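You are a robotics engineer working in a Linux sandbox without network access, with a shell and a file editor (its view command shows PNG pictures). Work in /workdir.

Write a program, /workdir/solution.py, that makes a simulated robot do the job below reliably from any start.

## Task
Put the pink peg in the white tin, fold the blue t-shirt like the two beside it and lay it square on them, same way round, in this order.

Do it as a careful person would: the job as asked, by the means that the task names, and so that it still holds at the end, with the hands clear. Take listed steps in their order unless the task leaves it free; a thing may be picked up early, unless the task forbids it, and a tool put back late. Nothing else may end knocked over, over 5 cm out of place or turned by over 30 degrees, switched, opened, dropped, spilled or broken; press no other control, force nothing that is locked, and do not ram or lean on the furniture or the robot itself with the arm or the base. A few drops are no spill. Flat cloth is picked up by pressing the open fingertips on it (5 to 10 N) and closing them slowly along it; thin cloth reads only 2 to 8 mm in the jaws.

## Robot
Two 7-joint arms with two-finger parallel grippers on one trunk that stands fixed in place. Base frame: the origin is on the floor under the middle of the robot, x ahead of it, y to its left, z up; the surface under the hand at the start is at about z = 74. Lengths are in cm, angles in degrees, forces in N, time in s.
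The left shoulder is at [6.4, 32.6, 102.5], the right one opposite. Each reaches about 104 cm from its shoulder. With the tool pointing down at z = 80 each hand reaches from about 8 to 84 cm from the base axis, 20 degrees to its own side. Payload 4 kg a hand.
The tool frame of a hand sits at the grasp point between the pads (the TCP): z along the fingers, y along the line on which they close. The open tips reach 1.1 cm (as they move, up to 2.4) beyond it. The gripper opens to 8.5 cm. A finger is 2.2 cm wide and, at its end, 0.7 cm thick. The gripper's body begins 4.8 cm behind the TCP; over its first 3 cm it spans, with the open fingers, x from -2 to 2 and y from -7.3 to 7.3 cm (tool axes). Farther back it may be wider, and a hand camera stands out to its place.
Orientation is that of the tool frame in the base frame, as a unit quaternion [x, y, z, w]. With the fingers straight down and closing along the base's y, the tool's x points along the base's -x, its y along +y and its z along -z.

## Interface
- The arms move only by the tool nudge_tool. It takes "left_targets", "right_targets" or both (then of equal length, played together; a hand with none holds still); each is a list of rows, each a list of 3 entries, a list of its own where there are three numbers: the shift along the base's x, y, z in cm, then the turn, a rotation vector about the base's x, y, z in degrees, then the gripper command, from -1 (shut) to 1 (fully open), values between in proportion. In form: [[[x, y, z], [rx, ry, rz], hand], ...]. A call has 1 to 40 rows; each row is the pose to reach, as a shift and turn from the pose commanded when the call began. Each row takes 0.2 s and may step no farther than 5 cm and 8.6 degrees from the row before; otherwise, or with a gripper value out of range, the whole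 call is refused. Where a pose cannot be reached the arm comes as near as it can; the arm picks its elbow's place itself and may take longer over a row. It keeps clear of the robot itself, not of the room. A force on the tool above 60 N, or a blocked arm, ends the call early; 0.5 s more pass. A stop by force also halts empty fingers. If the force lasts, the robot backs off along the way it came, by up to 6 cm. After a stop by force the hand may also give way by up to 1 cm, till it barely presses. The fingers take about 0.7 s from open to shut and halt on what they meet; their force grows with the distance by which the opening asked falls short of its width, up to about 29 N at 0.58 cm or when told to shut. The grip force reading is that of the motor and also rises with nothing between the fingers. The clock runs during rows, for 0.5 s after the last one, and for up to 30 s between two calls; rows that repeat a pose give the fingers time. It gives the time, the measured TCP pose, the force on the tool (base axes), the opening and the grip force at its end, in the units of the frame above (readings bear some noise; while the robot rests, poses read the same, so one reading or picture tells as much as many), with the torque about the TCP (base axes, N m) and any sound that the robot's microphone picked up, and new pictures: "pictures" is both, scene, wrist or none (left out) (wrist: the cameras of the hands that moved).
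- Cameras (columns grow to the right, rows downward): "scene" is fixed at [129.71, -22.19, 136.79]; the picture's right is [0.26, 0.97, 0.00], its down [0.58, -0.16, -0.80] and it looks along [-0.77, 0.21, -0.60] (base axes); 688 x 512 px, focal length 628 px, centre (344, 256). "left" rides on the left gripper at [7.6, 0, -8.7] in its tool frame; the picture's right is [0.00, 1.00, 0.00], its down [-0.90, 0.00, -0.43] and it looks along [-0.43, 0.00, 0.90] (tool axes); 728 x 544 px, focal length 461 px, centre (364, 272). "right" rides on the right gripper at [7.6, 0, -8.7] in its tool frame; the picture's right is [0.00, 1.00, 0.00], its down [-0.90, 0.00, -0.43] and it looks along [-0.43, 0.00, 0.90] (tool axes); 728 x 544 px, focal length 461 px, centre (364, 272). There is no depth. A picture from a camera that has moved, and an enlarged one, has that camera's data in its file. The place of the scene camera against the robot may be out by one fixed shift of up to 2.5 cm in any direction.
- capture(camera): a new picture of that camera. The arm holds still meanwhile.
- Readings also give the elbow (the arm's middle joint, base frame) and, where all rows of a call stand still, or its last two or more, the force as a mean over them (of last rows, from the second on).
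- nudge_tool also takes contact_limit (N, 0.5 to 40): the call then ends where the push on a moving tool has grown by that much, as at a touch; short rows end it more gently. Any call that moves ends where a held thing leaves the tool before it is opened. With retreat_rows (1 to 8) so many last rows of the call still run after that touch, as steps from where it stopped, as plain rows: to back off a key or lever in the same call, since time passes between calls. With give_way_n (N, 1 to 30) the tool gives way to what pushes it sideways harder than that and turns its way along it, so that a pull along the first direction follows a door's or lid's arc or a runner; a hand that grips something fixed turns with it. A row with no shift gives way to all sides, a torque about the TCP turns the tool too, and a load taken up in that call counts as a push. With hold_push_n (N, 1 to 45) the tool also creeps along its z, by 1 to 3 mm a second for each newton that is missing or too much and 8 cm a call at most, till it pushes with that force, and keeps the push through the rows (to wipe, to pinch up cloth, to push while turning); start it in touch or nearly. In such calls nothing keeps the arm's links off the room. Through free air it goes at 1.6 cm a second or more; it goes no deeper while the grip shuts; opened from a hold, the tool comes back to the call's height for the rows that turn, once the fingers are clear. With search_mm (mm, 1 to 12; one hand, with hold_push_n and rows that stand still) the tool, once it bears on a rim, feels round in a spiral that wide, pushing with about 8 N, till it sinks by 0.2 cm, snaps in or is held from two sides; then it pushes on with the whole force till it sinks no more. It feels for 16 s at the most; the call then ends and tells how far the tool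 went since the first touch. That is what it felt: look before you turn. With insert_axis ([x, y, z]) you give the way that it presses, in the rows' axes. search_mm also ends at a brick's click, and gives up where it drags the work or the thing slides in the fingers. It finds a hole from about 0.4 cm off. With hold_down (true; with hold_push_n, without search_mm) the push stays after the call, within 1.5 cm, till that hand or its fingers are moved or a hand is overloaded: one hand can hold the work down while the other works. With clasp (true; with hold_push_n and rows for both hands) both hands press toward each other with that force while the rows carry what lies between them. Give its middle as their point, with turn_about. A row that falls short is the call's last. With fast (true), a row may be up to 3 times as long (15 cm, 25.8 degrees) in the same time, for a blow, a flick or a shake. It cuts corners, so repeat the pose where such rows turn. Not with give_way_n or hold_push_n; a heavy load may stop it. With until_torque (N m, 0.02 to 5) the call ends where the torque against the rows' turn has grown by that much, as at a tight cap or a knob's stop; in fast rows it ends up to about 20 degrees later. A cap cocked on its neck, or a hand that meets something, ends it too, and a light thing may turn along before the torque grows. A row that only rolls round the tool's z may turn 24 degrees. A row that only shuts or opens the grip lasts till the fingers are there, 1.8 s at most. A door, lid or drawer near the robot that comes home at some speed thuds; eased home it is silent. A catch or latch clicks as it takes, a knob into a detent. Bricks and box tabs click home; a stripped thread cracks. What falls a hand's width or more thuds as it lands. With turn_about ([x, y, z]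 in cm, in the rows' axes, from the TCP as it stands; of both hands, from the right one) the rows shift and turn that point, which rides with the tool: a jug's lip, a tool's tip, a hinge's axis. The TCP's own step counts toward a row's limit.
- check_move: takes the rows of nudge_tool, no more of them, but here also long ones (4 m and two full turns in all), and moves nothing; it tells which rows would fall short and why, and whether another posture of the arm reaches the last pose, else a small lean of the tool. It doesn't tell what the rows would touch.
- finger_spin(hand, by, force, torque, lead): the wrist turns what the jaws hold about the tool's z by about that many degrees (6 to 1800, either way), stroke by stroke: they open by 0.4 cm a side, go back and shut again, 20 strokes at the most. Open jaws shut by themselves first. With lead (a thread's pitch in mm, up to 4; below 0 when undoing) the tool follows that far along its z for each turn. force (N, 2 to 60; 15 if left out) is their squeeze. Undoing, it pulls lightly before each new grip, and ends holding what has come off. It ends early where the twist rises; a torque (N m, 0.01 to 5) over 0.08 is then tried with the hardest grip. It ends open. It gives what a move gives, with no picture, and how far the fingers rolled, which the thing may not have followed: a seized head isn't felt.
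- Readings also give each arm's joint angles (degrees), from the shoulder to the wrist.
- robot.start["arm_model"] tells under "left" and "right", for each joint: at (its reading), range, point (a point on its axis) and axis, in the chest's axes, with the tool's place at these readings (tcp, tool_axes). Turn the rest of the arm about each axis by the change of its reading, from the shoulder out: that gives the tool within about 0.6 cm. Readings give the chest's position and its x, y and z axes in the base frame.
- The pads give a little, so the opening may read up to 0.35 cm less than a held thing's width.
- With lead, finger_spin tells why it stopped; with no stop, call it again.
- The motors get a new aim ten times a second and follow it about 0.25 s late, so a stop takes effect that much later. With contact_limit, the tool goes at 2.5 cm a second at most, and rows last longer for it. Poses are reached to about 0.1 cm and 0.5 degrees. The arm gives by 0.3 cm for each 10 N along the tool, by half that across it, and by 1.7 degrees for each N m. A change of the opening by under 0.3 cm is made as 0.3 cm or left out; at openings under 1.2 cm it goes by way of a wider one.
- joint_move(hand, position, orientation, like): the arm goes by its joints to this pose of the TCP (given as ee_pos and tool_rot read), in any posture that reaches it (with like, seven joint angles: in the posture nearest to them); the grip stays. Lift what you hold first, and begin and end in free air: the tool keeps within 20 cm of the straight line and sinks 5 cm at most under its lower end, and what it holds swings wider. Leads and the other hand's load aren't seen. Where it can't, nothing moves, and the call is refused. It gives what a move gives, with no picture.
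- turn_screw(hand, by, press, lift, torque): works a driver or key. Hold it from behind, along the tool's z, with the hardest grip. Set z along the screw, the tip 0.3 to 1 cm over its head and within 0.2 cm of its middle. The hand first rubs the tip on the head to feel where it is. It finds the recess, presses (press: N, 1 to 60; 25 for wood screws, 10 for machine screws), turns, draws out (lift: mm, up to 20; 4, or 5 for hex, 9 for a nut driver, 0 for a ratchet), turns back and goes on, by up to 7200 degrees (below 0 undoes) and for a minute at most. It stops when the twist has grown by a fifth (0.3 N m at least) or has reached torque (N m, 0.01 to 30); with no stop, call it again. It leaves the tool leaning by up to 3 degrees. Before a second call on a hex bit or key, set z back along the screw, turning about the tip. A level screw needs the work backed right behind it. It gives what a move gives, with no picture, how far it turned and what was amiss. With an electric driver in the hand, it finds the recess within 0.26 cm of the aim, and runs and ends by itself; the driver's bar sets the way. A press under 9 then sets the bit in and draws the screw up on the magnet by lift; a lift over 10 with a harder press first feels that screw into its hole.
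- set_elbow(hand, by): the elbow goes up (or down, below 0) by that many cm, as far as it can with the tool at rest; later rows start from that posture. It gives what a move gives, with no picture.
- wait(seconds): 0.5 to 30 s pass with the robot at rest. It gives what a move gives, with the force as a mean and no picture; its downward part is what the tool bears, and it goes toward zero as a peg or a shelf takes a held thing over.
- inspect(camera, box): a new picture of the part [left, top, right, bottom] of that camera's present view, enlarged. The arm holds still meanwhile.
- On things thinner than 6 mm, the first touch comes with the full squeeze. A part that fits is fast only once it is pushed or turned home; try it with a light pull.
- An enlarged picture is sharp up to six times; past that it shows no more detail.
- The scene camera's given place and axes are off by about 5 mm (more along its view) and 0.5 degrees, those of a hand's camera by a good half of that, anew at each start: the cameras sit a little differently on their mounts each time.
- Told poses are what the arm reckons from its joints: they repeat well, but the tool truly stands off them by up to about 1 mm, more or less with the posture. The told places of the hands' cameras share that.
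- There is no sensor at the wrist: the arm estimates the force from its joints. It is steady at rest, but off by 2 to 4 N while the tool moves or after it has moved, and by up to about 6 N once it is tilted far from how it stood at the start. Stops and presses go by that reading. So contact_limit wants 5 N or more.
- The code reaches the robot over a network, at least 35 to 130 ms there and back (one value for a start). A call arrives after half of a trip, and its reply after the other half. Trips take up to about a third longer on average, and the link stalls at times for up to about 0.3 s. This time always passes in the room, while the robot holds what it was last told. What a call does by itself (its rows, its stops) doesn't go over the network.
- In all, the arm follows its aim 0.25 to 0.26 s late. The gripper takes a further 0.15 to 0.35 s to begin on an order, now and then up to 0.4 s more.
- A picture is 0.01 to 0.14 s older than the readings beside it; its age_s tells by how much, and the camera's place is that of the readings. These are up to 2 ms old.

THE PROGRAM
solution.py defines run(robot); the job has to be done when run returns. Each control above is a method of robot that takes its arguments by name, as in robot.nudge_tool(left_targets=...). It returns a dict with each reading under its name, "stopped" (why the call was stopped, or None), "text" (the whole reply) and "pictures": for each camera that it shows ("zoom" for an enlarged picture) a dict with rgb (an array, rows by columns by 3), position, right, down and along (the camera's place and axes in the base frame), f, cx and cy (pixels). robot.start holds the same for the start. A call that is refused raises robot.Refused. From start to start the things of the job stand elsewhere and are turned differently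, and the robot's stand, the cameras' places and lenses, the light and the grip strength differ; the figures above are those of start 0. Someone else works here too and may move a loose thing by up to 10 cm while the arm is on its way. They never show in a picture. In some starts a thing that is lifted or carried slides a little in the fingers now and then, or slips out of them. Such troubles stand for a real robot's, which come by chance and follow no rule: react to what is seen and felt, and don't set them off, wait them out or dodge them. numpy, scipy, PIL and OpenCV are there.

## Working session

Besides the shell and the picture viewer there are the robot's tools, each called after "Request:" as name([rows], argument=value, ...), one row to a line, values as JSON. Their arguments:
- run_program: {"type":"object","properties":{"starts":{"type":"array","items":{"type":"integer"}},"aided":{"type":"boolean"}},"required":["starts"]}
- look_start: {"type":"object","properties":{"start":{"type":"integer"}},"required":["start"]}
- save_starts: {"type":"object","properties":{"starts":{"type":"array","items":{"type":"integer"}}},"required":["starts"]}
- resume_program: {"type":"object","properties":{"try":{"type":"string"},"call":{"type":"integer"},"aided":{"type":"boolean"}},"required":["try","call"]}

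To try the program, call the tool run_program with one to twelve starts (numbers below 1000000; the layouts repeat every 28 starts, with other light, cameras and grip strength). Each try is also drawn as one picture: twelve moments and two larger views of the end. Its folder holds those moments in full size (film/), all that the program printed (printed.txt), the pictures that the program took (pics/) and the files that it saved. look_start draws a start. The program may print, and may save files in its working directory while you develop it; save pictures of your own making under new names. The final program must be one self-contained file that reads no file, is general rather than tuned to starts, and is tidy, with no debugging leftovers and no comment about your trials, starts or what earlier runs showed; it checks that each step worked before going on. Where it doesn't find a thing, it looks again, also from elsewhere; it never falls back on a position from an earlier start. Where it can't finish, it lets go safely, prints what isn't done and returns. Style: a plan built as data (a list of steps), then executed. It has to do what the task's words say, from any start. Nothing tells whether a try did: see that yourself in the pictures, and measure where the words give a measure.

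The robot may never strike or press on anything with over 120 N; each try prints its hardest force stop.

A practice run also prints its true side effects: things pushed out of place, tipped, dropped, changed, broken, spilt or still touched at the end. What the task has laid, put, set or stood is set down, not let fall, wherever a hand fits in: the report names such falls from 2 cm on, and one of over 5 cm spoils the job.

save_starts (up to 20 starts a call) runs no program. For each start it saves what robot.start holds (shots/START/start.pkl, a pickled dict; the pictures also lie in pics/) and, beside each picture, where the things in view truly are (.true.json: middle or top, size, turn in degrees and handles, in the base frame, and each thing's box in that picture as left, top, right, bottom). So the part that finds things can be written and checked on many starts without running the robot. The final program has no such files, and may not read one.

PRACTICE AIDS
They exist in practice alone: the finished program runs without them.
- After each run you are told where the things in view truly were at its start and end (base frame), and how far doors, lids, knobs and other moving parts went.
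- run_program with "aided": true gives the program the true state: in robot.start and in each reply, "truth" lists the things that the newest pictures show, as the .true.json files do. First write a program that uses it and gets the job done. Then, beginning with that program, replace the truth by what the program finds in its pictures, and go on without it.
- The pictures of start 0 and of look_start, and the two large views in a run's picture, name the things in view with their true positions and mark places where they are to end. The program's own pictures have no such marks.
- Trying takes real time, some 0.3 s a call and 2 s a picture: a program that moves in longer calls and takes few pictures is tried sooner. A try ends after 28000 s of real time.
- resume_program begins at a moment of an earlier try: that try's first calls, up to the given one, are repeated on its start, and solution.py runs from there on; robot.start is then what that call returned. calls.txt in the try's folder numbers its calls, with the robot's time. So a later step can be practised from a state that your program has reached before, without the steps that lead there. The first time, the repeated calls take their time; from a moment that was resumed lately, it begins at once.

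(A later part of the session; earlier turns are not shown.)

Request:
run_program(starts=[0,15,21,10,4,9,25,23,16,27,5,20], aided=true)

```text
start 0: the program ran to its end; ended at 238 s after 117 calls; force stops 0; side effects: none; picture: runs/013_start0/film.png
truly, at the start (base frame, cm): pink peg middle [51.6, 33.4, 74.7], turned -164.0 degrees; pelota tin top [77.2, -29.5, 74.4], turned -90.0 degrees; blue t-shirt middle [68.8, 7.7, 75.0], its own corners (two of the hem, then the upper outer ends) [[61.5, 20.5, 74.2], [51.6, 0.1, 74.2], [75.3, -14.8, 74.3], [68.7, 25.9, 74.1]], the middle of its top edge [85.3, 9.7, 74.2], 58% lying open; folded red t-shirt middle [54.2, -27.7, 77.1], turned -91.0 degrees; folded yellow t-shirt middle [55.2, -27.5, 75.0], turned -94.0 degrees; wing nut middle [48.5, 51.3, 75.2], turned -90.0 degrees; buffer middle [42.9, 51.7, 74.6], turned -90.0 degrees; wing nut middle [54.0, 51.3, 75.2], turned -90.0 degrees; buffer middle [37.7, 51.7, 74.6], turned -90.0 degrees; wing nut middle [59.5, 51.3, 75.2], turned -90.0 degrees; buffer middle [32.5, 51.7, 74.6], turned -90.0 degrees; white tin middle [77.2, -29.5, 75.5], turned -90.0 degrees; bearing ring middle [37.5, 64.0, 75.0], turned -90.0 degrees
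truly, at the end (base frame, cm): pink peg middle [77.1, -29.3, 75.1], turned -90.0 degrees; pelota tin top [77.2, -29.5, 74.4], turned -90.0 degrees; blue t-shirt middle [52.8, -27.4, 79.4], its own corners (two of the hem, then the upper outer ends) [[59.6, -24.3, 79.0], [59.9, -30.6, 78.6], [56.1, -22.9, 81.0], [52.9, -18.6, 79.2]], the middle of its top edge [63.0, -28.3, 78.3], 26% lying open; wing nut middle [48.5, 51.3, 75.2], turned -90.0 degrees; wing nut middle [54.0, 51.3, 75.2], turned -90.0 degrees; buffer middle [42.9, 51.7, 74.6], turned -90.0 degrees; buffer middle [37.7, 51.7, 74.6], turned -90.0 degrees; wing nut middle [59.5, 51.3, 75.2], turned -90.0 degrees; buffer middle [32.5, 51.7, 74.6], turned -90.0 degrees; bearing ring middle [37.5, 64.0, 75.0], turned -90.0 degrees; folded red t-shirt middle [54.2, -27.7, 77.1], turned -91.0 degrees; drum head middle [57.5, 65.0, 75.1], turned -90.0 degrees; folded yellow t-shirt middle [55.2, -27.5, 75.0], turned -94.0 degrees
Done: the peg is in the tin and the folded t-shirt lies on the pile.

start 15: the program ran to its end; ended at 233 s after 117 calls; force stops 0; side effects: none; picture: runs/013_start15/film.png
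truly, at the start (base frame, cm): pink peg middle [58.0, 41.5, 74.7], turned 139.0 degrees; pelota tin top [72.2, -19.5, 74.4], turned -90.0 degrees; blue t-shirt middle [58.6, 22.8, 75.1], its own corners (two of the hem, then the upper outer ends) [[52.4, 36.1, 74.2], [40.9, 16.7, 74.2], [63.3, -0.2, 74.3], [60.0, 40.5, 76.0]], the middle of its top edge [75.4, 23.4, 74.2], 58% lying open; folded red t-shirt middle [49.9, -18.4, 77.1], turned -94.0 degrees; folded yellow t-shirt middle [50.9, -18.4, 75.0], turned -96.0 degrees; white tin middle [72.2, -19.5, 75.5], turned -90.0 degrees; wing nut middle [43.5, 61.3, 75.2], turned -90.0 degrees; wing nut middle [49.0, 61.3, 75.2], turned -90.0 degrees; wing nut middle [54.5, 61.3, 75.2], turned -90.0 degrees; buffer middle [37.9, 61.7, 74.6], turned -90.0 degrees
truly, at the end (base frame, cm): pink peg middle [71.9, -19.4, 75.1], turned -92.0 degrees; pelota tin top [72.2, -19.5, 74.4], turned -90.0 degrees; blue t-shirt middle [48.8, -17.6, 79.4], its own corners (two of the hem, then the upper outer ends) [[57.9, -15.7, 78.8], [55.3, -18.0, 78.8], [49.8, -15.1, 80.8], [49.1, -10.5, 79.3]], the middle of its top edge [59.5, -18.7, 78.3], 27% lying open; wing nut middle [43.5, 61.3, 75.2], turned -90.0 degrees; buffer middle [37.9, 61.7, 74.6], turned -90.0 degrees; buffer middle [32.7, 61.7, 74.6], turned -90.0 degrees; folded red t-shirt middle [49.9, -18.4, 77.1], turned -94.0 degrees; folded yellow t-shirt middle [50.9, -18.4, 75.0], turned -96.0 degrees
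Done: the peg is in the tin and the folded t-shirt lies on the pile.

start 21: the program ran to its end; ended at 229 s after 115 calls; force stops 0; side effects: none; picture: runs/013_start21/film.png
truly, at the start (base frame, cm): pink peg middle [56.2, 29.8, 74.7], turned -163.0 degrees; pelota tin top [77.2, -34.5, 74.4], turned -90.0 degrees; blue t-shirt middle [64.1, 1.5, 75.0], its own corners (two of the hem, then the upper outer ends) [[56.5, 14.1, 74.2], [47.2, -6.5, 74.2], [71.2, -20.8, 74.3], [63.5, 19.7, 74.1]], the middle of its top edge [80.6, 4.0, 74.2], 58% lying open; folded red t-shirt middle [55.3, -35.6, 77.1], turned -85.0 degrees; folded yellow t-shirt middle [56.5, -34.8, 75.0], turned -88.0 degrees; white tin middle [77.2, -34.5, 75.5], turned -90.0 degrees; wing nut middle [48.5, 46.3, 75.2], turned -90.0 degrees; buffer middle [42.9, 46.7, 74.6], turned -90.0 degrees; buffer middle [37.7, 46.7, 74.6], turned -90.0 degrees; wing nut middle [54.0, 46.3, 75.2], turned -90.0 degrees; buffer middle [32.5, 46.7, 74.6], turned -90.0 degrees
truly, at the end (base frame, cm): pink peg middle [76.9, -34.3, 75.1], turned -93.0 degrees; pelota tin top [77.2, -34.5, 74.4], turned -90.0 degrees; blue t-shirt middle [54.3, -35.1, 79.4], its own corners (two of the hem, then the upper outer ends) [[63.2, -27.1, 79.0], [60.0, -34.6, 78.7], [55.5, -30.7, 80.8], [57.4, -35.2, 78.9]], the middle of its top edge [65.1, -34.4, 78.3], 29% lying open; wing nut middle [48.5, 46.3, 75.2], turned -90.0 degrees; wing nut middle [54.0, 46.3, 75.2], turned -90.0 degrees; buffer middle [42.9, 46.7, 74.6], turned -90.0 degrees; buffer middle [37.7, 46.7, 74.6], turned -90.0 degrees; wing nut middle [59.5, 46.3, 75.2], turned -90.0 degrees; buffer middle [32.5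, 46.7, 74.6], turned -90.0 degrees; bearing ring middle [37.5, 59.0, 75.0], turned -90.0 degrees; drum head middle [57.5, 60.0, 75.1], turned -90.0 degrees; folded red t-shirt middle [55.4, -35.4, 77.1], turned -85.0 degrees; folded yellow t-shirt middle [56.5, -34.8, 75.0], turned -88.0 degrees
Done: the peg is in the tin and the folded t-shirt lies on the pile.

start 10: the program ran to its end; ended at 224 s after 115 calls; force stops 0; side effects: none; picture: runs/013_start10/film.png
truly, at the start (base frame, cm): pink peg middle [49.7, 26.2, 74.7], turned 93.0 degrees; pelota tin top [77.2, -29.5, 74.4], turned -90.0 degrees; blue t-shirt middle [59.8, 6.2, 75.0], its own corners (two of the hem, then the upper outer ends) [[51.5, 18.4, 74.2], [43.3, -2.7, 74.2], [68.1, -15.7, 74.3], [58.3, 24.3, 74.1]], the middle of its top edge [76.1, 9.5, 74.2], 58% lying open; folded red t-shirt middle [56.0, -31.0, 77.1], turned -77.0 degrees; folded yellow t-shirt middle [57.0, -29.7, 75.0], turned -80.0 degrees; wing nut middle [48.5, 51.3, 75.2], turned -90.0 degrees; wing nut middle [54.0, 51.3, 75.2], turned -90.0 degrees; wing nut middle [59.5, 51.3, 75.2], turned -90.0 degrees; buffer middle [42.9, 51.7, 74.6], turned -90.0 degrees; buffer middle [37.7, 51.7, 74.6], turned -90.0 degrees; buffer middle [32.5, 51.7, 74.6], turned -90.0 degrees
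truly, at the end (base frame, cm): pink peg middle [76.8, -29.2, 75.1], turned -91.0 degrees; pelota tin top [77.2, -29.5, 74.4], turned -90.0 degrees; blue t-shirt middle [56.7, 14.1, 74.7], its own corners (two of the hem, then the upper outer ends) [[64.6, -7.4, 75.2], [61.0, -5.6, 74.6], [58.6, 24.8, 75.0], [50.2, 22.9, 75.6]], the middle of its top edge [53.4, 33.1, 74.2], 53% lying open; folded red t-shirt middle [56.0, -31.0, 77.1], turned -77.0 degrees; folded yellow t-shirt middle [57.0, -29.7, 75.0], turned -80.0 degrees; white tin middle [77.2, -29.5, 75.5], turned -90.0 degrees
Setback: a pinch took too little cloth
Setback: a pinch took too little cloth
Setback: a pinch took too little cloth
Not done: fold the t-shirt in half; lay the t-shirt square on the pile

start 4: the program ran to its end; ended at 236 s after 117 calls; force stops 0; side effects: none; picture: runs/013_start4/film.png
truly, at the start (base frame, cm): pink peg middle [53.3, 32.2, 74.7], turned -61.0 degrees; pelota tin top [77.2, -29.5, 74.4], turned -90.0 degrees; blue t-shirt middle [70.3, 8.1, 75.0], its own corners (two of the hem, then the upper outer ends) [[64.1, 21.5, 74.2], [52.7, 1.9, 74.2], [75.1, -14.8, 74.3], [71.7, 26.3, 74.1]], the middle of its top edge [87.0, 8.9, 74.2], 58% lying open; wing nut middle [54.0, 51.3, 75.2], turned -90.0 degrees; wing nut middle [59.5, 51.3, 75.2], turned -90.0 degrees; wing nut middle [48.5, 51.3, 75.2], turned -90.0 degrees; folded red t-shirt middle [54.7, -27.6, 77.1], turned -88.0 degrees; buffer middle [42.9, 51.7, 74.6], turned -90.0 degrees; folded yellow t-shirt middle [55.7, -27.1, 75.0], turned -90.0 degrees; buffer middle [37.7, 51.7, 74.6], turned -90.0 degrees; buffer middle [32.5, 51.7, 74.6], turned -90.0 degrees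; drum head middle [57.5, 65.0, 75.1], turned -90.0 degrees; bearing ring middle [37.5, 64.0, 75.0], turned -90.0 degrees
truly, at the end (base frame, cm): pink peg middle [77.1, -30.0, 75.1], turned 91.0 degrees; pelota tin top [77.2, -29.5, 74.4], turned -90.0 degrees; blue t-shirt middle [53.3, -27.2, 79.4], its own corners (two of the hem, then the upper outer ends) [[60.9, -24.1, 79.7], [59.7, -30.6, 78.7], [55.6, -24.1, 80.7], [51.7, -19.1, 79.7]], the middle of its top edge [63.9, -26.5, 78.3], 26% lying open; wing nut middle [48.5, 51.3, 75.2], turned -90.0 degrees; wing nut middle [54.0, 51.3, 75.2], turned -90.0 degrees; buffer middle [42.9, 51.7, 74.6], turned -90.0 degrees; buffer middle [37.7, 51.7, 74.6], turned -90.0 degrees; wing nut middle [59.5, 51.3, 75.2], turned -90.0 degrees; buffer middle [32.5, 51.7, 74.6], turned -90.0 degrees; bearing ring middle [37.5, 64.0, 75.0], turned -90.0 degrees; folded red t-shirt middle [54.7, -27.6, 77.1], turned -88.0 degrees; drum head middle [57.5, 65.0, 75.1], turned -90.0 degrees; folded yellow t-shirt middle [55.7, -27.1, 75.0], turned -90.0 degrees
Done: the peg is in the tin and the folded t-shirt lies on the pile.

start 9: the program ran to its end; ended at 231 s after 115 calls; force stops 0; side effects: none; picture: runs/013_start9/film.png
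truly, at the start (base frame, cm): pink peg middle [44.4, 35.5, 74.7], turned 174.0 degrees; pelota tin top [72.2, -24.5, 74.4], turned -90.0 degrees; blue t-shirt middle [54.5, 13.2, 75.0], its own corners (two of the hem, then the upper outer ends) [[48.0, 26.4, 74.2], [37.0, 6.6, 74.2], [59.7, -9.6, 74.3], [55.5, 31.4, 74.1]], the middle of its top edge [71.2, 14.3, 74.2], 58% lying open; folded red t-shirt middle [52.1, -25.1, 77.1], turned -86.0 degrees; folded yellow t-shirt middle [53.3, -24.5, 75.0], turned -89.0 degrees; wing nut middle [49.0, 56.3, 75.2], turned -90.0 degrees; wing nut middle [43.5, 56.3, 75.2], turned -90.0 degrees; wing nut middle [54.5, 56.3, 75.2], turned -90.0 degrees; buffer middle [37.9, 56.7, 74.6], turned -90.0 degrees; buffer middle [32.7, 56.7, 74.6], turned -90.0 degrees
truly, at the end (base frame, cm): pink peg middle [72.0, -24.4, 75.1], turned -91.0 degrees; pelota tin top [72.2, -24.5, 74.4], turned -90.0 degrees; blue t-shirt middle [50.7, -24.2, 79.4], its own corners (two of the hem, then the upper outer ends) [[58.8, -22.8, 79.0], [57.5, -26.4, 78.7], [49.8, -21.4, 80.6], [48.4, -17.0, 79.1]], the middle of its top edge [61.8, -24.0, 78.3], 27% lying open; wing nut middle [49.0, 56.3, 75.2], turned -90.0 degrees; wing nut middle [43.5, 56.3, 75.2], turned -90.0 degrees; wing nut middle [54.5, 56.3, 75.2], turned -90.0 degrees; buffer middle [37.9, 56.7, 74.6], turned -90.0 degrees; buffer middle [32.7, 56.7, 74.6], turned -90.0 degrees; buffer middle [27.5, 56.7, 74.6], turned -90.0 degrees; folded red t-shirt middle [52.1, -25.1, 77.1], turned -86.0 degrees; folded yellow t-shirt middle [53.3, -24.5, 75.0], turned -89.0 degrees
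Done: the peg is in the tin and the folded t-shirt lies on the pile.

start 25: the program ran to its end; ended at 275 s after 132 calls; force stops 0; side effects: none; picture: runs/013_start25/film.png
truly, at the start (base frame, cm): pink peg middle [47.6, 28.5, 74.7], turned -136.0 degrees; pelota tin top [77.2, -34.5, 74.4], turned -90.0 degrees; blue t-shirt middle [68.6, 1.8, 75.0], its own corners (two of the hem, then the upper outer ends) [[60.2, 13.9, 74.2], [52.2, -7.3, 74.2], [77.1, -20.0, 74.3], [66.9, 19.9, 74.1]], the middle of its top edge [84.9, 5.3, 74.2], 58% lying open; folded red t-shirt middle [55.6, -32.6, 77.1], turned -86.0 degrees; folded yellow t-shirt middle [56.8, -32.0, 75.0], turned -89.0 degrees; wing nut middle [48.5, 46.3, 75.2], turned -90.0 degrees; wing nut middle [54.0, 46.3, 75.2], turned -90.0 degrees; buffer middle [42.9, 46.7, 74.6], turned -90.0 degrees; wing nut middle [59.5, 46.3, 75.2], turned -90.0 degrees; buffer middle [37.7, 46.7, 74.6], turned -90.0 degrees; buffer middle [32.5, 46.7, 74.6], turned -90.0 degrees; white tin middle [77.2, -34.5, 75.5], turned -90.0 degrees
truly, at the end (base frame, cm): pink peg middle [77.4, -34.5, 75.1], turned -89.0 degrees; pelota tin top [77.2, -34.5, 74.4], turned -90.0 degrees; blue t-shirt middle [54.0, -31.7, 79.4], its own corners (two of the hem, then the upper outer ends) [[61.0, -28.7, 79.5], [60.5, -32.5, 79.0], [56.8, -28.1, 81.0], [53.0, -23.3, 78.8]], the middle of its top edge [64.7, -32.3, 78.3], 27% lying open; wing nut middle [48.5, 46.3, 75.2], turned -90.0 degrees; wing nut middle [54.0, 46.3, 75.2], turned -90.0 degrees; buffer middle [42.9, 46.7, 74.6], turned -90.0 degrees; buffer middle [37.7, 46.7, 74.6], turned -90.0 degrees; wing nut middle [59.5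, 46.3, 75.2], turned -90.0 degrees; buffer middle [32.5, 46.7, 74.6], turned -90.0 degrees; bearing ring middle [37.5, 59.0, 75.0], turned -90.0 degrees; drum head middle [57.5, 60.0, 75.1], turned -90.0 degrees; folded red t-shirt middle [55.6, -32.6, 77.1], turned -86.0 degrees; folded yellow t-shirt middle [56.8, -32.0, 75.0], turned -89.0 degrees
Setback: the fingers did not close on the peg
Done: the peg is in the tin and the folded t-shirt lies on the pile.

start 23: the program ran to its end; ended at 261 s after 122 calls; force stops 0; side effects: none; picture: runs/013_start23/film.png
truly, at the start (base frame, cm): pink peg middle [63.1, 33.1, 74.7], turned -174.0 degrees; pelota tin top [72.2, -24.5, 74.4], turned -90.0 degrees; blue t-shirt middle [59.3, 14.9, 75.0], its own corners (two of the hem, then the upper outer ends) [[50.4, 26.7, 74.2], [43.3, 5.1, 74.2], [68.7, -6.5, 74.3], [56.8, 32.9, 74.1]], the middle of its top edge [75.4, 19.1, 74.2], 58% lying open; folded red t-shirt middle [51.5, -26.4, 77.1], turned -81.0 degrees; folded yellow t-shirt middle [52.6, -25.3, 75.0], turned -83.0 degrees; white tin middle [72.2, -24.5, 75.5], turned -90.0 degrees; wing nut middle [49.0, 56.3, 75.2], turned -90.0 degrees; wing nut middle [43.5, 56.3, 75.2], turned -90.0 degrees; wing nut middle [54.5, 56.3, 75.2], turned -90.0 degrees
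truly, at the end (base frame, cm): pink peg middle [72.3, -24.4, 75.1], turned -92.0 degrees; pelota tin top [72.2, -24.5, 74.4], turned -90.0 degrees; blue t-shirt middle [49.9, -26.5, 79.3], its own corners (two of the hem, then the upper outer ends) [[57.5, -24.8, 78.9], [55.7, -25.5, 78.8], [50.5, -23.7, 80.8], [49.9, -19.9, 79.6]], the middle of its top edge [60.4, -24.2, 78.3], 28% lying open; wing nut middle [49.0, 56.3, 75.2], turned -90.0 degrees; wing nut middle [43.5, 56.3, 75.2], turned -90.0 degrees; wing nut middle [54.5, 56.3, 75.2], turned -90.0 degrees; buffer middle [37.9, 56.7, 74.6], turned -90.0 degrees; buffer middle [32.7, 56.7, 74.6], turned -90.0 degrees; buffer middle [27.5, 56.7, 74.6], turned -90.0 degrees; folded red t-shirt middle [51.5, -26.4, 77.1], turned -81.0 degrees; folded yellow t-shirt middle [52.6, -25.3, 75.0], turned -83.0 degrees
Done: the peg is in the tin and the folded t-shirt lies on the pile.

start 16: the program ran to its end; ended at 335 s after 161 calls; force stops 0; side effects: none; picture: runs/013_start16/film.png
truly, at the start (base frame, cm): pink peg middle [56.1, 36.2, 74.7], turned 125.0 degrees; pelota tin top [77.2, -29.5, 74.4], turned -90.0 degrees; blue t-shirt middle [64.1, 9.9, 75.0], its own corners (two of the hem, then the upper outer ends) [[53.8, 20.4, 74.2], [49.5, -1.8, 74.2], [76.2, -10.2, 74.3], [59.3, 27.4, 74.1]], the middle of its top edge [79.6, 16.1, 74.2], 58% lying open; wing nut middle [54.0, 51.3, 75.2], turned -90.0 degrees; wing nut middle [59.5, 51.3, 75.2], turned -90.0 degrees; wing nut middle [48.5, 51.3, 75.2], turned -90.0 degrees; buffer middle [42.9, 51.7, 74.6], turned -90.0 degrees; folded red t-shirt middle [55.7, -28.7, 77.1], turned -94.0 degrees; buffer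 middle [37.7, 51.7, 74.6], turned -90.0 degrees; folded yellow t-shirt middle [56.7, -28.7, 75.0], turned -96.0 degrees; buffer middle [32.5, 51.7, 74.6], turned -90.0 degrees; drum head middle [57.5, 65.0, 75.1], turned -90.0 degrees
truly, at the end (base frame, cm): pink peg middle [77.2, -29.6, 75.1], turned -93.0 degrees; pelota tin top [77.2, -29.5, 74.4], turned -90.0 degrees; blue t-shirt middle [54.2, -27.9, 79.4], its own corners (two of the hem, then the upper outer ends) [[61.4, -26.4, 78.8], [58.1, -28.6, 79.4], [60.3, -25.4, 79.9], [53.2, -19.3, 78.9]], the middle of its top edge [65.3, -27.9, 78.3], 28% lying open; wing nut middle [48.5, 51.3, 75.2], turned -90.0 degrees; wing nut middle [54.0, 51.3, 75.2], turned -90.0 degrees; buffer middle [42.9, 51.7, 74.6], turned -90.0 degrees; buffer middle [37.7, 51.7, 74.6], turned -90.0 degrees; wing nut middle [59.5, 51.3, 75.2], turned -90.0 degrees; buffer middle [32.5, 51.7, 74.6], turned -90.0 degrees; bearing ring middle [37.5, 64.0, 75.0], turned -90.0 degrees; folded red t-shirt middle [55.7, -28.7, 77.1], turned -94.0 degrees; drum head middle [57.5, 65.0, 75.1], turned -90.0 degrees; folded yellow t-shirt middle [56.7, -28.7, 75.0], turned -96.0 degrees
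Setback: the fingers did not close on the peg
Setback: a pinch took too little cloth
Setback: a pinch took too little cloth
Done: the peg is in the tin and the folded t-shirt lies on the pile.

start 27: the program ran to its end; ended at 235 s after 115 calls; force stops 0; side effects: none; picture: runs/013_start27/film.png
truly, at the start (base frame, cm): pink peg middle [42.3, 33.9, 74.7], turned 159.0 degrees; pelota tin top [72.2, -34.5, 74.4], turned -90.0 degrees; blue t-shirt middle [56.2, 4.0, 75.0], its own corners (two of the hem, then the upper outer ends) [[50.6, 17.6, 74.2], [38.2, -1.4, 74.2], [59.8, -19.1, 74.3], [58.3, 22.0, 74.1]], the middle of its top edge [72.8, 4.0, 74.2], 58% lying open; folded red t-shirt middle [51.0, -31.9, 77.1], turned -100.0 degrees; folded yellow t-shirt middle [52.0, -32.1, 75.0], turned -103.0 degrees; wing nut middle [49.0, 46.3, 75.2], turned -90.0 degrees; wing nut middle [54.5, 46.3, 75.2], turned -90.0 degrees; wing nut middle [43.5, 46.3, 75.2], turned -90.0 degrees; buffer middle [37.9, 46.7, 74.6], turned -90.0 degrees; white tin middle [72.2, -34.5, 75.5], turned -90.0 degrees; buffer middle [32.7, 46.7, 74.6], turned -90.0 degrees; buffer middle [27.5, 46.7, 74.6], turned -90.0 degrees
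truly, at the end (base frame, cm): pink peg middle [72.1, -34.4, 75.1], turned -90.0 degrees; pelota tin top [72.2, -34.5, 74.4], turned -90.0 degrees; blue t-shirt middle [49.7, -31.7, 79.4], its own corners (two of the hem, then the upper outer ends) [[58.7, -27.6, 79.4], [55.9, -33.3, 78.7], [52.1, -28.3, 79.0], [50.3, -28.2, 78.6]], the middle of its top edge [60.6, -33.5, 78.3], 29% lying open; wing nut middle [49.0, 46.3, 75.2], turned -90.0 degrees; wing nut middle [43.5, 46.3, 75.2], turned -90.0 degrees; wing nut middle [54.5, 46.3, 75.2], turned -90.0 degrees; buffer middle [37.9, 46.7, 74.6], turned -90.0 degrees; buffer middle [32.7, 46.7, 74.6], turned -90.0 degrees; buffer middle [27.5, 46.7, 74.6], turned -90.0 degrees; drum head middle [52.5, 60.0, 75.1], turned -90.0 degrees; bearing ring middle [32.5, 59.0, 75.0], turned -90.0 degrees; folded red t-shirt middle [51.0, -31.9, 77.1], turned -100.0 degrees; folded yellow t-shirt middle [52.0, -32.1, 75.0], turned -103.0 degrees
Done: the peg is in the tin and the folded t-shirt lies on the pile.

start 5: the program ran to its end; ended at 233 s after 117 calls; force stops 0; side effects: none; picture: runs/013_start5/film.png
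truly, at the start (base frame, cm): pink peg middle [58.1, 32.8, 74.7], turned 160.0 degrees; pelota tin top [77.2, -29.5, 74.4], turned -90.0 degrees; blue t-shirt middle [67.0, 12.4, 75.0], its own corners (two of the hem, then the upper outer ends) [[59.0, 24.8, 74.2], [50.4, 3.8, 74.2], [74.9, -9.7, 74.3], [65.9, 30.5, 74.1]], the middle of its top edge [83.4, 15.4, 74.2], 58% lying open; folded red t-shirt middle [56.2, -31.4, 77.1], turned -88.0 degrees; wing nut middle [48.5, 51.3, 75.2], turned -90.0 degrees; buffer middle [42.9, 51.7, 74.6], turned -90.0 degrees; folded yellow t-shirt middle [57.2, -30.9, 75.0], turned -90.0 degrees; wing nut middle [54.0, 51.3, 75.2], turned -90.0 degrees; buffer middle [37.7, 51.7, 74.6], turned -90.0 degrees; wing nut middle [59.5, 51.3, 75.2], turned -90.0 degrees; buffer middle [32.5, 51.7, 74.6], turned -90.0 degrees
truly, at the end (base frame, cm): pink peg middle [77.2, -29.4, 75.1], turned -91.0 degrees; pelota tin top [77.2, -29.5, 74.4], turned -90.0 degrees; blue t-shirt middle [54.9, -30.5, 79.4], its own corners (two of the hem, then the upper outer ends) [[61.2, -28.2, 79.2], [60.0, -33.7, 79.0], [58.4, -25.9, 80.1], [58.6, -34.8, 80.1]], the middle of its top edge [65.1, -30.7, 78.3], 27% lying open; wing nut middle [48.5, 51.3, 75.2], turned -90.0 degrees; wing nut middle [54.0, 51.3, 75.2], turned -90.0 degrees; buffer middle [42.9, 51.7, 74.6], turned -90.0 degrees; buffer middle [37.7, 51.7, 74.6], turned -90.0 degrees; wing nut middle [59.5, 51.3, 75.2], turned -90.0 degrees; buffer middle [32.5, 51.7, 74.6], turned -90.0 degrees; bearing ring middle [37.5, 64.0, 75.0], turned -90.0 degrees; folded red t-shirt middle [56.2, -31.4, 77.1], turned -88.0 degrees; drum head middle [57.5, 65.0, 75.1], turned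 -90.0 degrees; folded yellow t-shirt middle [57.2, -30.9, 75.0], turned -90.0 degrees
Done: the peg is in the tin and the folded t-shirt lies on the pile.

start 20: the program ran to its end; ended at 281 s after 155 calls; force stops 0; side effects: none; picture: runs/013_start20/film.png
truly, at the start (base frame, cm): pink peg middle [43.8, 41.9, 74.7], turned 113.0 degrees; pelota tin top [72.2, -24.5, 74.4], turned -90.0 degrees; blue t-shirt middle [58.8, 15.0, 75.0], its own corners (two of the hem, then the upper outer ends) [[49.5, 26.4, 74.2], [43.2, 4.6, 74.2], [69.0, -6.1, 74.3], [55.7, 32.9, 74.1]], the middle of its top edge [74.8, 19.8, 74.2], 58% lying open; folded red t-shirt middle [50.4, -24.8, 77.1], turned -95.0 degrees; folded yellow t-shirt middle [51.4, -25.0, 75.0], turned -98.0 degrees; wing nut middle [54.5, 56.3, 75.2], turned -90.0 degrees; wing nut middle [49.0, 56.3, 75.2], turned -90.0 degrees; white tin middle [72.2, -24.5, 75.5], turned -90.0 degrees; wing nut middle [43.5, 56.3, 75.2], turned -90.0 degrees; buffer middle [37.9, 56.7, 74.6], turned -90.0 degrees; buffer middle [32.7, 56.7, 74.6], turned -90.0 degrees; buffer middle [27.5, 56.7, 74.6], turned -90.0 degrees; drum head middle [52.5, 70.0, 75.1], turned -90.0 degrees
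truly, at the end (base frame, cm): pink peg middle [72.2, -24.7, 75.1], turned -92.0 degrees; pelota tin top [72.2, -24.5, 74.4], turned -90.0 degrees; blue t-shirt middle [55.4, 1.7, 75.9], its own corners (two of the hem, then the upper outer ends) [[58.9, -3.2, 74.9], [54.9, -1.5, 75.7], [59.5, 1.2, 78.3], [54.0, 0.9, 76.2]], the middle of its top edge [55.6, -6.5, 74.2], 22% lying open; folded red t-shirt middle [50.4, -24.8, 77.1], turned -95.0 degrees; folded yellow t-shirt middle [51.4, -25.0, 75.0], turned -98.0 degrees; white tin middle [72.2, -24.5, 75.5], turned -90.0 degrees
Setback: the pile is not where it was seen
Setback: a pinch took too little cloth
Setback: a pinch took too little cloth
Setback: a pinch took too little cloth
Not done: lay the t-shirt square on the pile
```

```bash
cd /workdir && sed -i "s/'size',b.get('size'),//; s/'yaw',b.get('yaw'),r\['yaw'\],//; s/,'red',r.get('size'))/,'zc',b['centre'][2])/; s/print('   TRUE size',b.get('size'),/print('   TRUE',/" dev/sm.py && python dev/sm.py 013 && RES=.08 python dev/st.py 013 4
```

```text
# 0 {}
   c1 [0.55, 0.2] z76.4 hem [-1.2 26.1] tip [30.4 34.9] top 42.1 collar 2.1 16.0 line 101.2 vmin -0.3 
   c2 [0.33, 0.24] z76.8 width [18.2 18.2] head 100.7 v -9.4 9.8 u -2.6 42.0 
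   start [40.7 40.9] 43.8 c3 [0.24, 0.33] z78.1 width [18.3 18.9] head 103.5 v -9.5 10.1 u -2.4 21.0 
   held 1.8 c4 [0.59, 0.77] behind 0 65 z81.6 edges [ 0.5 -0.2 0.8 0.7] pile [ 0. 21.8 17.7] 
   TRUE centre [-1.4, -0.3] neck [8.8, 0.4] corners [[-11.1, -8.9], [-10.3, 9.5], [10.0, 8.4], [9.6, -8.1]] zc 79.4
# 4 {arc1=9, arc2=0.7}
   c1 [0.29, 0.33] z76.3 hem [-1.6 26.5] tip [30. 35.7] top 42.0 collar 2.9 16.5 line 101.1 vmin -0.2 
   c2 [0.4, 0.23] z77.2 width [18.6 18.6] head 100.5 v -9.5 9.7 u -2.8 42.0 
   start [41.3 40.9] 44.1 c3 [0.52, 0.23] z77.8 width [18.9 19.6] head 99.4 v -9.8 9.8 u -2.9 20.9 
   held 1.8 c4 [0.75, 0.81] behind 0 65 z81.5 edges [0.5 0. 0.7 0.7] pile [ 1.8 21.6 17.8] 
   TRUE centre [-1.4, -0.4] neck [9.2, -0.8] corners [[-10.7, -9.9], [-11.0, 9.0], [9.6, 7.9], [9.8, -8.6]] zc 79.4
# 5 {t4=-11.3, e4=-0.6, open4=3.0, h4=1.0}
   c1 [0.4, 0.22] z76.8 hem [-2.3 25.2] tip [29.6 35.5] top 41.8 collar 2.6 16.2 line 101.5 vmin -0.4 
   c2 [0.22, 0.25] z76.9 width [18.6 18.7] head 99.8 v -9.6 9.5 u -2.9 41.5 
   start [40.7 40.9] 43.8 c3 [0.22, 0.36] z77.7 width [17.5 19.3] head 100.7 v -9.8 9.6 u -4.4 19.6 
   held 1.8 c4 [0.83, 0.76] behind 0 65 z81.5 edges [ 0.4 0.5 1.6 -0.2] pile [ 2.1 21.6 17.8] 
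   TRUE centre [-1.3, -0.9] neck [8.9, -0.4] corners [[-10.8, -10.6], [-11.1, 8.2], [9.4, 8.2], [10.0, -9.3]] zc 79.4
# 9 {arc1=9, arc2=0.7, w4=5, in4=1.5, side4=1.6}
   c1 [0.59, 0.29] z76.6 hem [-1.7 25.5] tip [30.6 35.5] top 42.3 collar 2.6 16.4 line 101.8 vmin -0.2 
   c2 [0.23, 0.32] z77.1 width [18.3 18.6] head 100.1 v -9.4 9.4 u -2.0 42.4 
   start [41.1 41. ] 43.9 c3 [0.23, 0.29] z78.1 width [18.4 19.2] head 101.3 v -9.6 9.9 u -2.1 21.0 
   held 1.5 c4 [0.68, 0.72] behind 0 65 z81.7 edges [0.3 0.7 1.7 0.1] pile [ 3.8 21.8 17.9] 
   TRUE centre [-1.3, -1.0] neck [9.8, -0.4] corners [[-10.1, -10.7], [-11.2, 8.0], [9.0, 7.6], [10.2, -8.9]] zc 79.4
# 10 {}
   c1 [0.36, 0.63] z76.7 hem [-4.1 24. ] tip [28.2 36.1] top 41.3 collar 3.1 17.2 line 102.1 vmin -0.3 
   c2 [0.24, 0.27] z76.9 width [18.1 19.9] head 100.6 v -9.8 10.1 u -3.8 41.0 
   !! c3 SETBACK Setback('a pinch took too little cloth')
   !! k3 CHECK FAILED k3
   start [40.8 40.7] 44.0 c3 [0.0, 0.36] z76.8 z76.8 width [17.5 18.8] head 103.6 v -9.6 11.2 u 0.4 45.0 
   !! c3 SETBACK Setback('a pinch took too little cloth')
   !! k3 CHECK FAILED k3
   start [41.7 40.5] 44.9 c3 [0.0, 0.45] z76.8 z76.8 width [17.4 18.7] head 103.7 v -9.7 10.7 u 1.3 45.6 
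   !! c3 SETBACK Setback('a pinch took too little cloth')
   !! k3 CHECK FAILED k3
   start [42.8 40.9] 45.6 c3 [0.0, 0.36] z76.8 z76.8 width [17.2 18.6] head 104.1 v -9.8 10.5 u 2.2 46.4 
   TRUE centre [10.8, -43.8] neck [11.9, -63.0] corners [[2.1, -60.4], [2.5, -22.0], [19.2, -20.6], [20.8, -61.9]] zc 74.7
# 15 {}
   c1 [0.45, 0.35] z76.3 hem [-3.1 24.8] tip [29.4 35.6] top 41.7 collar 2.7 16.2 line 100.1 vmin -0.3 
   c2 [0.2, 0.33] z77.1 width [18.1 19.2] head 97.6 v -9.6 9.6 u -2.8 41.9 
   start [40.9 41.2] 44.1 c3 [0.25, 0.33] z78.1 width [18.5 19.5] head 97.1 v -10.0 10.1 u -1.5 21.2 
   held 2.2 c4 [0.8, 0.72] behind 0 64 z81.8 edges [0.2 0.4 1.5 0.7] pile [-2.6 21.7 17.7] 
   TRUE centre [-1.2, -0.7] neck [9.6, -0.4] corners [[-10.1, 9.3], [9.2, 8.7], [9.5, -9.6], [-9.8, -10.1]] zc 79.4
# 16 {pat1=1, pat2=1, pat3=1, hp=1.0}
   ! 18 p1 STOP stopped in row 6 (left hand): the force on the tool changed by as much as was asked; the commanded pose now lies on
   !! p1 SETBACK Setback('the fingers did not close on the peg')
   c1 [0.32, 0.32] z76.3 hem [-4.7 23.7] tip [27.1 35.9] top 41.2 collar 3.4 16.9 line 103.8 vmin -0.3 
   c2 [0.25, 0.29] z76.8 width [17.7 19. ] head 101.7 v -9.5 9.7 u -4.3 41.2 
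   !! c3 SETBACK Setback('a pinch took too little cloth')
   !! k3 CHECK FAILED k3
   start [41.5 40.9] 44.2 c3 [0.11, 0.14] z76.6 z76.6 width [17.3 18.3] head 104.1 v -9.3 10.8 u -0.8 44.5 
   !! c3 SETBACK Setback('a pinch took too little cloth')
   !! k3 CHECK FAILED k3
   start [41.6 40.3] 44.4 c3 [0.0, 0.25] z76.6 z76.6 width [17.3 18.3] head 103.1 v -9.3 10.6 u -0.2 45.0 
   start [41.6 40.9] 44.9 c3 [0.47, 0.32] z77.3 width [18.8 19.1] head 103.2 v -9.6 10.1 u -3.9 20.8 
   held 1.8 c4 [0.72, 0.65] behind 0 65 z81.6 edges [0.9 0.6 1.6 0.4] pile [-2.5 21.8 17.8] 
   TRUE centre [-1.6, -0.7] neck [9.5, -1.5] corners [[-11.2, 8.6], [8.4, 9.0], [10.3, -9.1], [-10.7, -10.1]] zc 79.4
# 20 {c=1.4, c2=1.4, dv=9, DU=30.4, dl=7.3, sl1=2.9, w3=3.5, in3=1.3}
   c1 [0.28, 0.32] z76.6 hem [-3.4 24.2] tip [28.1 35.3] top 41.0 collar 2.6 16.4 line 100.7 vmin -0.3 
   c2 [0.23, 0.23] z77.0 width [18.3 19.1] head 98.0 v -9.7 9.7 u -3.0 41.1 
   start [40.5 40.6] 43.3 c3 [0.28, 0.28] z77.7 width [18.5 19.2] head 98.1 v -9.7 9.9 u -2.4 20.4 
   !! c4 SETBACK Setback('the pile is not where it was seen')
   !! k4 CHECK FAILED k4
   held 1.8 c4 [0.85, 0.71] behind 0 65 z79.9 edges [ -3.6 1. 25.5 -24.6] pile [-4.1 21.9 17.8] z79.9 
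   !! c4 SETBACK Setback('a pinch took too little cloth')
   !! k4 CHECK FAILED k4
   held 2.0 c4 [0.76, 0.48] z79.5 edges [ -3.4 0.4 25.4 -24.5] pile [-4.6 21.9 17.9] z79.5 
   !! c4 SETBACK Setback('a pinch took too little cloth')
   !! k4 CHECK FAILED k4
   held 1.8 c4 [0.85, 0.44] z79.4 edges [ -3.4 0.5 24.9 -24.3] pile [-5.4 21.8 18. ] z79.4 
   !! c4 SETBACK Setback('a pinch took too little cloth')
   !! k4 CHECK FAILED k4
   held 1.8 c4 [1.08, 0.39] z79.5 edges [ -4.6 1. 24.4 -24. ] pile [-4.6 21.9 17.9] z79.5 
   TRUE centre [2.7, -26.8] neck [3.6, -18.7] corners [[-5.3, -17.5], [11.8, -18.2], [11.7, -35.4], [-7.3, -34.7]] zc 75.9
# 21 {}
   c1 [0.36, 0.33] z76.6 hem [-3.9 22.6] tip [28. 34.9] top 41.6 collar 2.3 15.5 line 103.1 vmin -0.5 
   c2 [0.23, 0.23] z76.7 width [19.1 20.1] head 100.2 v -10.1 10.2 u -3.8 41.5 
   start [39.9 41.2] 44.1 c3 [0.29, 0.2] z77.7 width [19.4 20. ] head 100.6 v -10.0 10.5 u -1.8 20.8 
   held 1.8 c4 [0.85, 0.75] behind 0 65 z81.3 edges [0.2 0.7 1.9 0.9] pile [ 4.8 21.4 17.6] 
   TRUE centre [-1.1, -0.4] neck [9.8, -0.2] corners [[-9.5, -10.9], [-10.9, 8.8], [10.1, 8.7], [9.4, -10.5]] zc 79.4
# 23 {pat2=1, pat3=1}
   ! 23 p1 STOP stopped in row 4 (left hand): the force on the tool changed by as much as was asked; the commanded pose now lies on
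   c1 [0.4, 0.32] z76.6 hem [-4. 22.8] tip [28.1 35.6] top 41.6 collar 2.8 16.3 line 103.4 vmin -0.4 
   c2 [0.21, 0.32] z77.4 width [18.2 20. ] head 99.1 v -10.0 10.1 u -4.3 41.5 
   start [39.9 41. ] 44.0 c3 [0.25, 0.32] z77.5 width [19.1 19.8] head 102.1 v -9.9 9.9 u -2.6 20.7 
   held 1.8 c4 [0.65, 0.68] behind 0 65 z81.4 edges [0.7 0.4 1.1 1.1] pile [10.3 21.9 17.9] 
   TRUE centre [-1.6, -0.2] neck [9.1, -0.8] corners [[-11.0, -9.1], [-10.9, 9.8], [10.0, 8.5], [8.7, -9.9]] zc 79.3
# 25 {pat1=1, pat2=1}
   !! p2 SETBACK Setback('the fingers did not close on the peg')
   c1 [0.56, 0.49] z76.1 hem [-2.2 24.6] tip [29.5 34.5] top 41.8 collar 2.2 15.8 line 101.7 vmin -0.3 
   c2 [0.43, 0.32] z76.4 width [17.8 18.4] head 100.9 v -9.4 9.3 u -2.5 41.6 
   start [40.7 40.9] 43.6 c3 [0.23, 0.29] z78.0 width [18.8 18.6] head 102.6 v -10.0 10.2 u -2.7 20.9 
   held 1.8 c4 [0.76, 0.72] behind 0 65 z81.5 edges [0.7 0. 1.4 0.3] pile [ 3.4 21.9 18.1] 
   TRUE centre [-1.5, -1.0] neck [9.1, 0.3] corners [[-10.8, -10.5], [-10.6, 8.2], [9.6, 8.3], [10.1, -8.2]] zc 79.4
# 27 {arc2=0.9, hs2=1.5, span4=0, w4=5, in4=1.5, side4=1.6}
   c1 [0.36, 0.36] z76.3 hem [-3.4 22.5] tip [27.9 34.6] top 41.6 collar 2.4 15.7 line 103.5 vmin -0.3 
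   c2 [0.44, 0.23] z76.7 width [17.9 19.4] head 100.9 v -9.6 10.2 u -3.1 41.3 
   start [39.7 40.6] 43.5 c3 [0.48, 0.36] z77.8 width [19.1 19.7] head 101.8 v -9.9 10.1 u -2.0 20.4 
   held 1.5 c4 [0.63, 0.76] behind 0 65 z81.6 edges [0.4 0.7 0.6 1.4] pile [-9.4 21.8 17.8] 
   TRUE centre [-1.3, 0.0] neck [9.7, -0.1] corners [[-10.9, 9.7], [10.0, 9.3], [8.9, -8.5], [-10.5, -9.4]] zc 79.4
```

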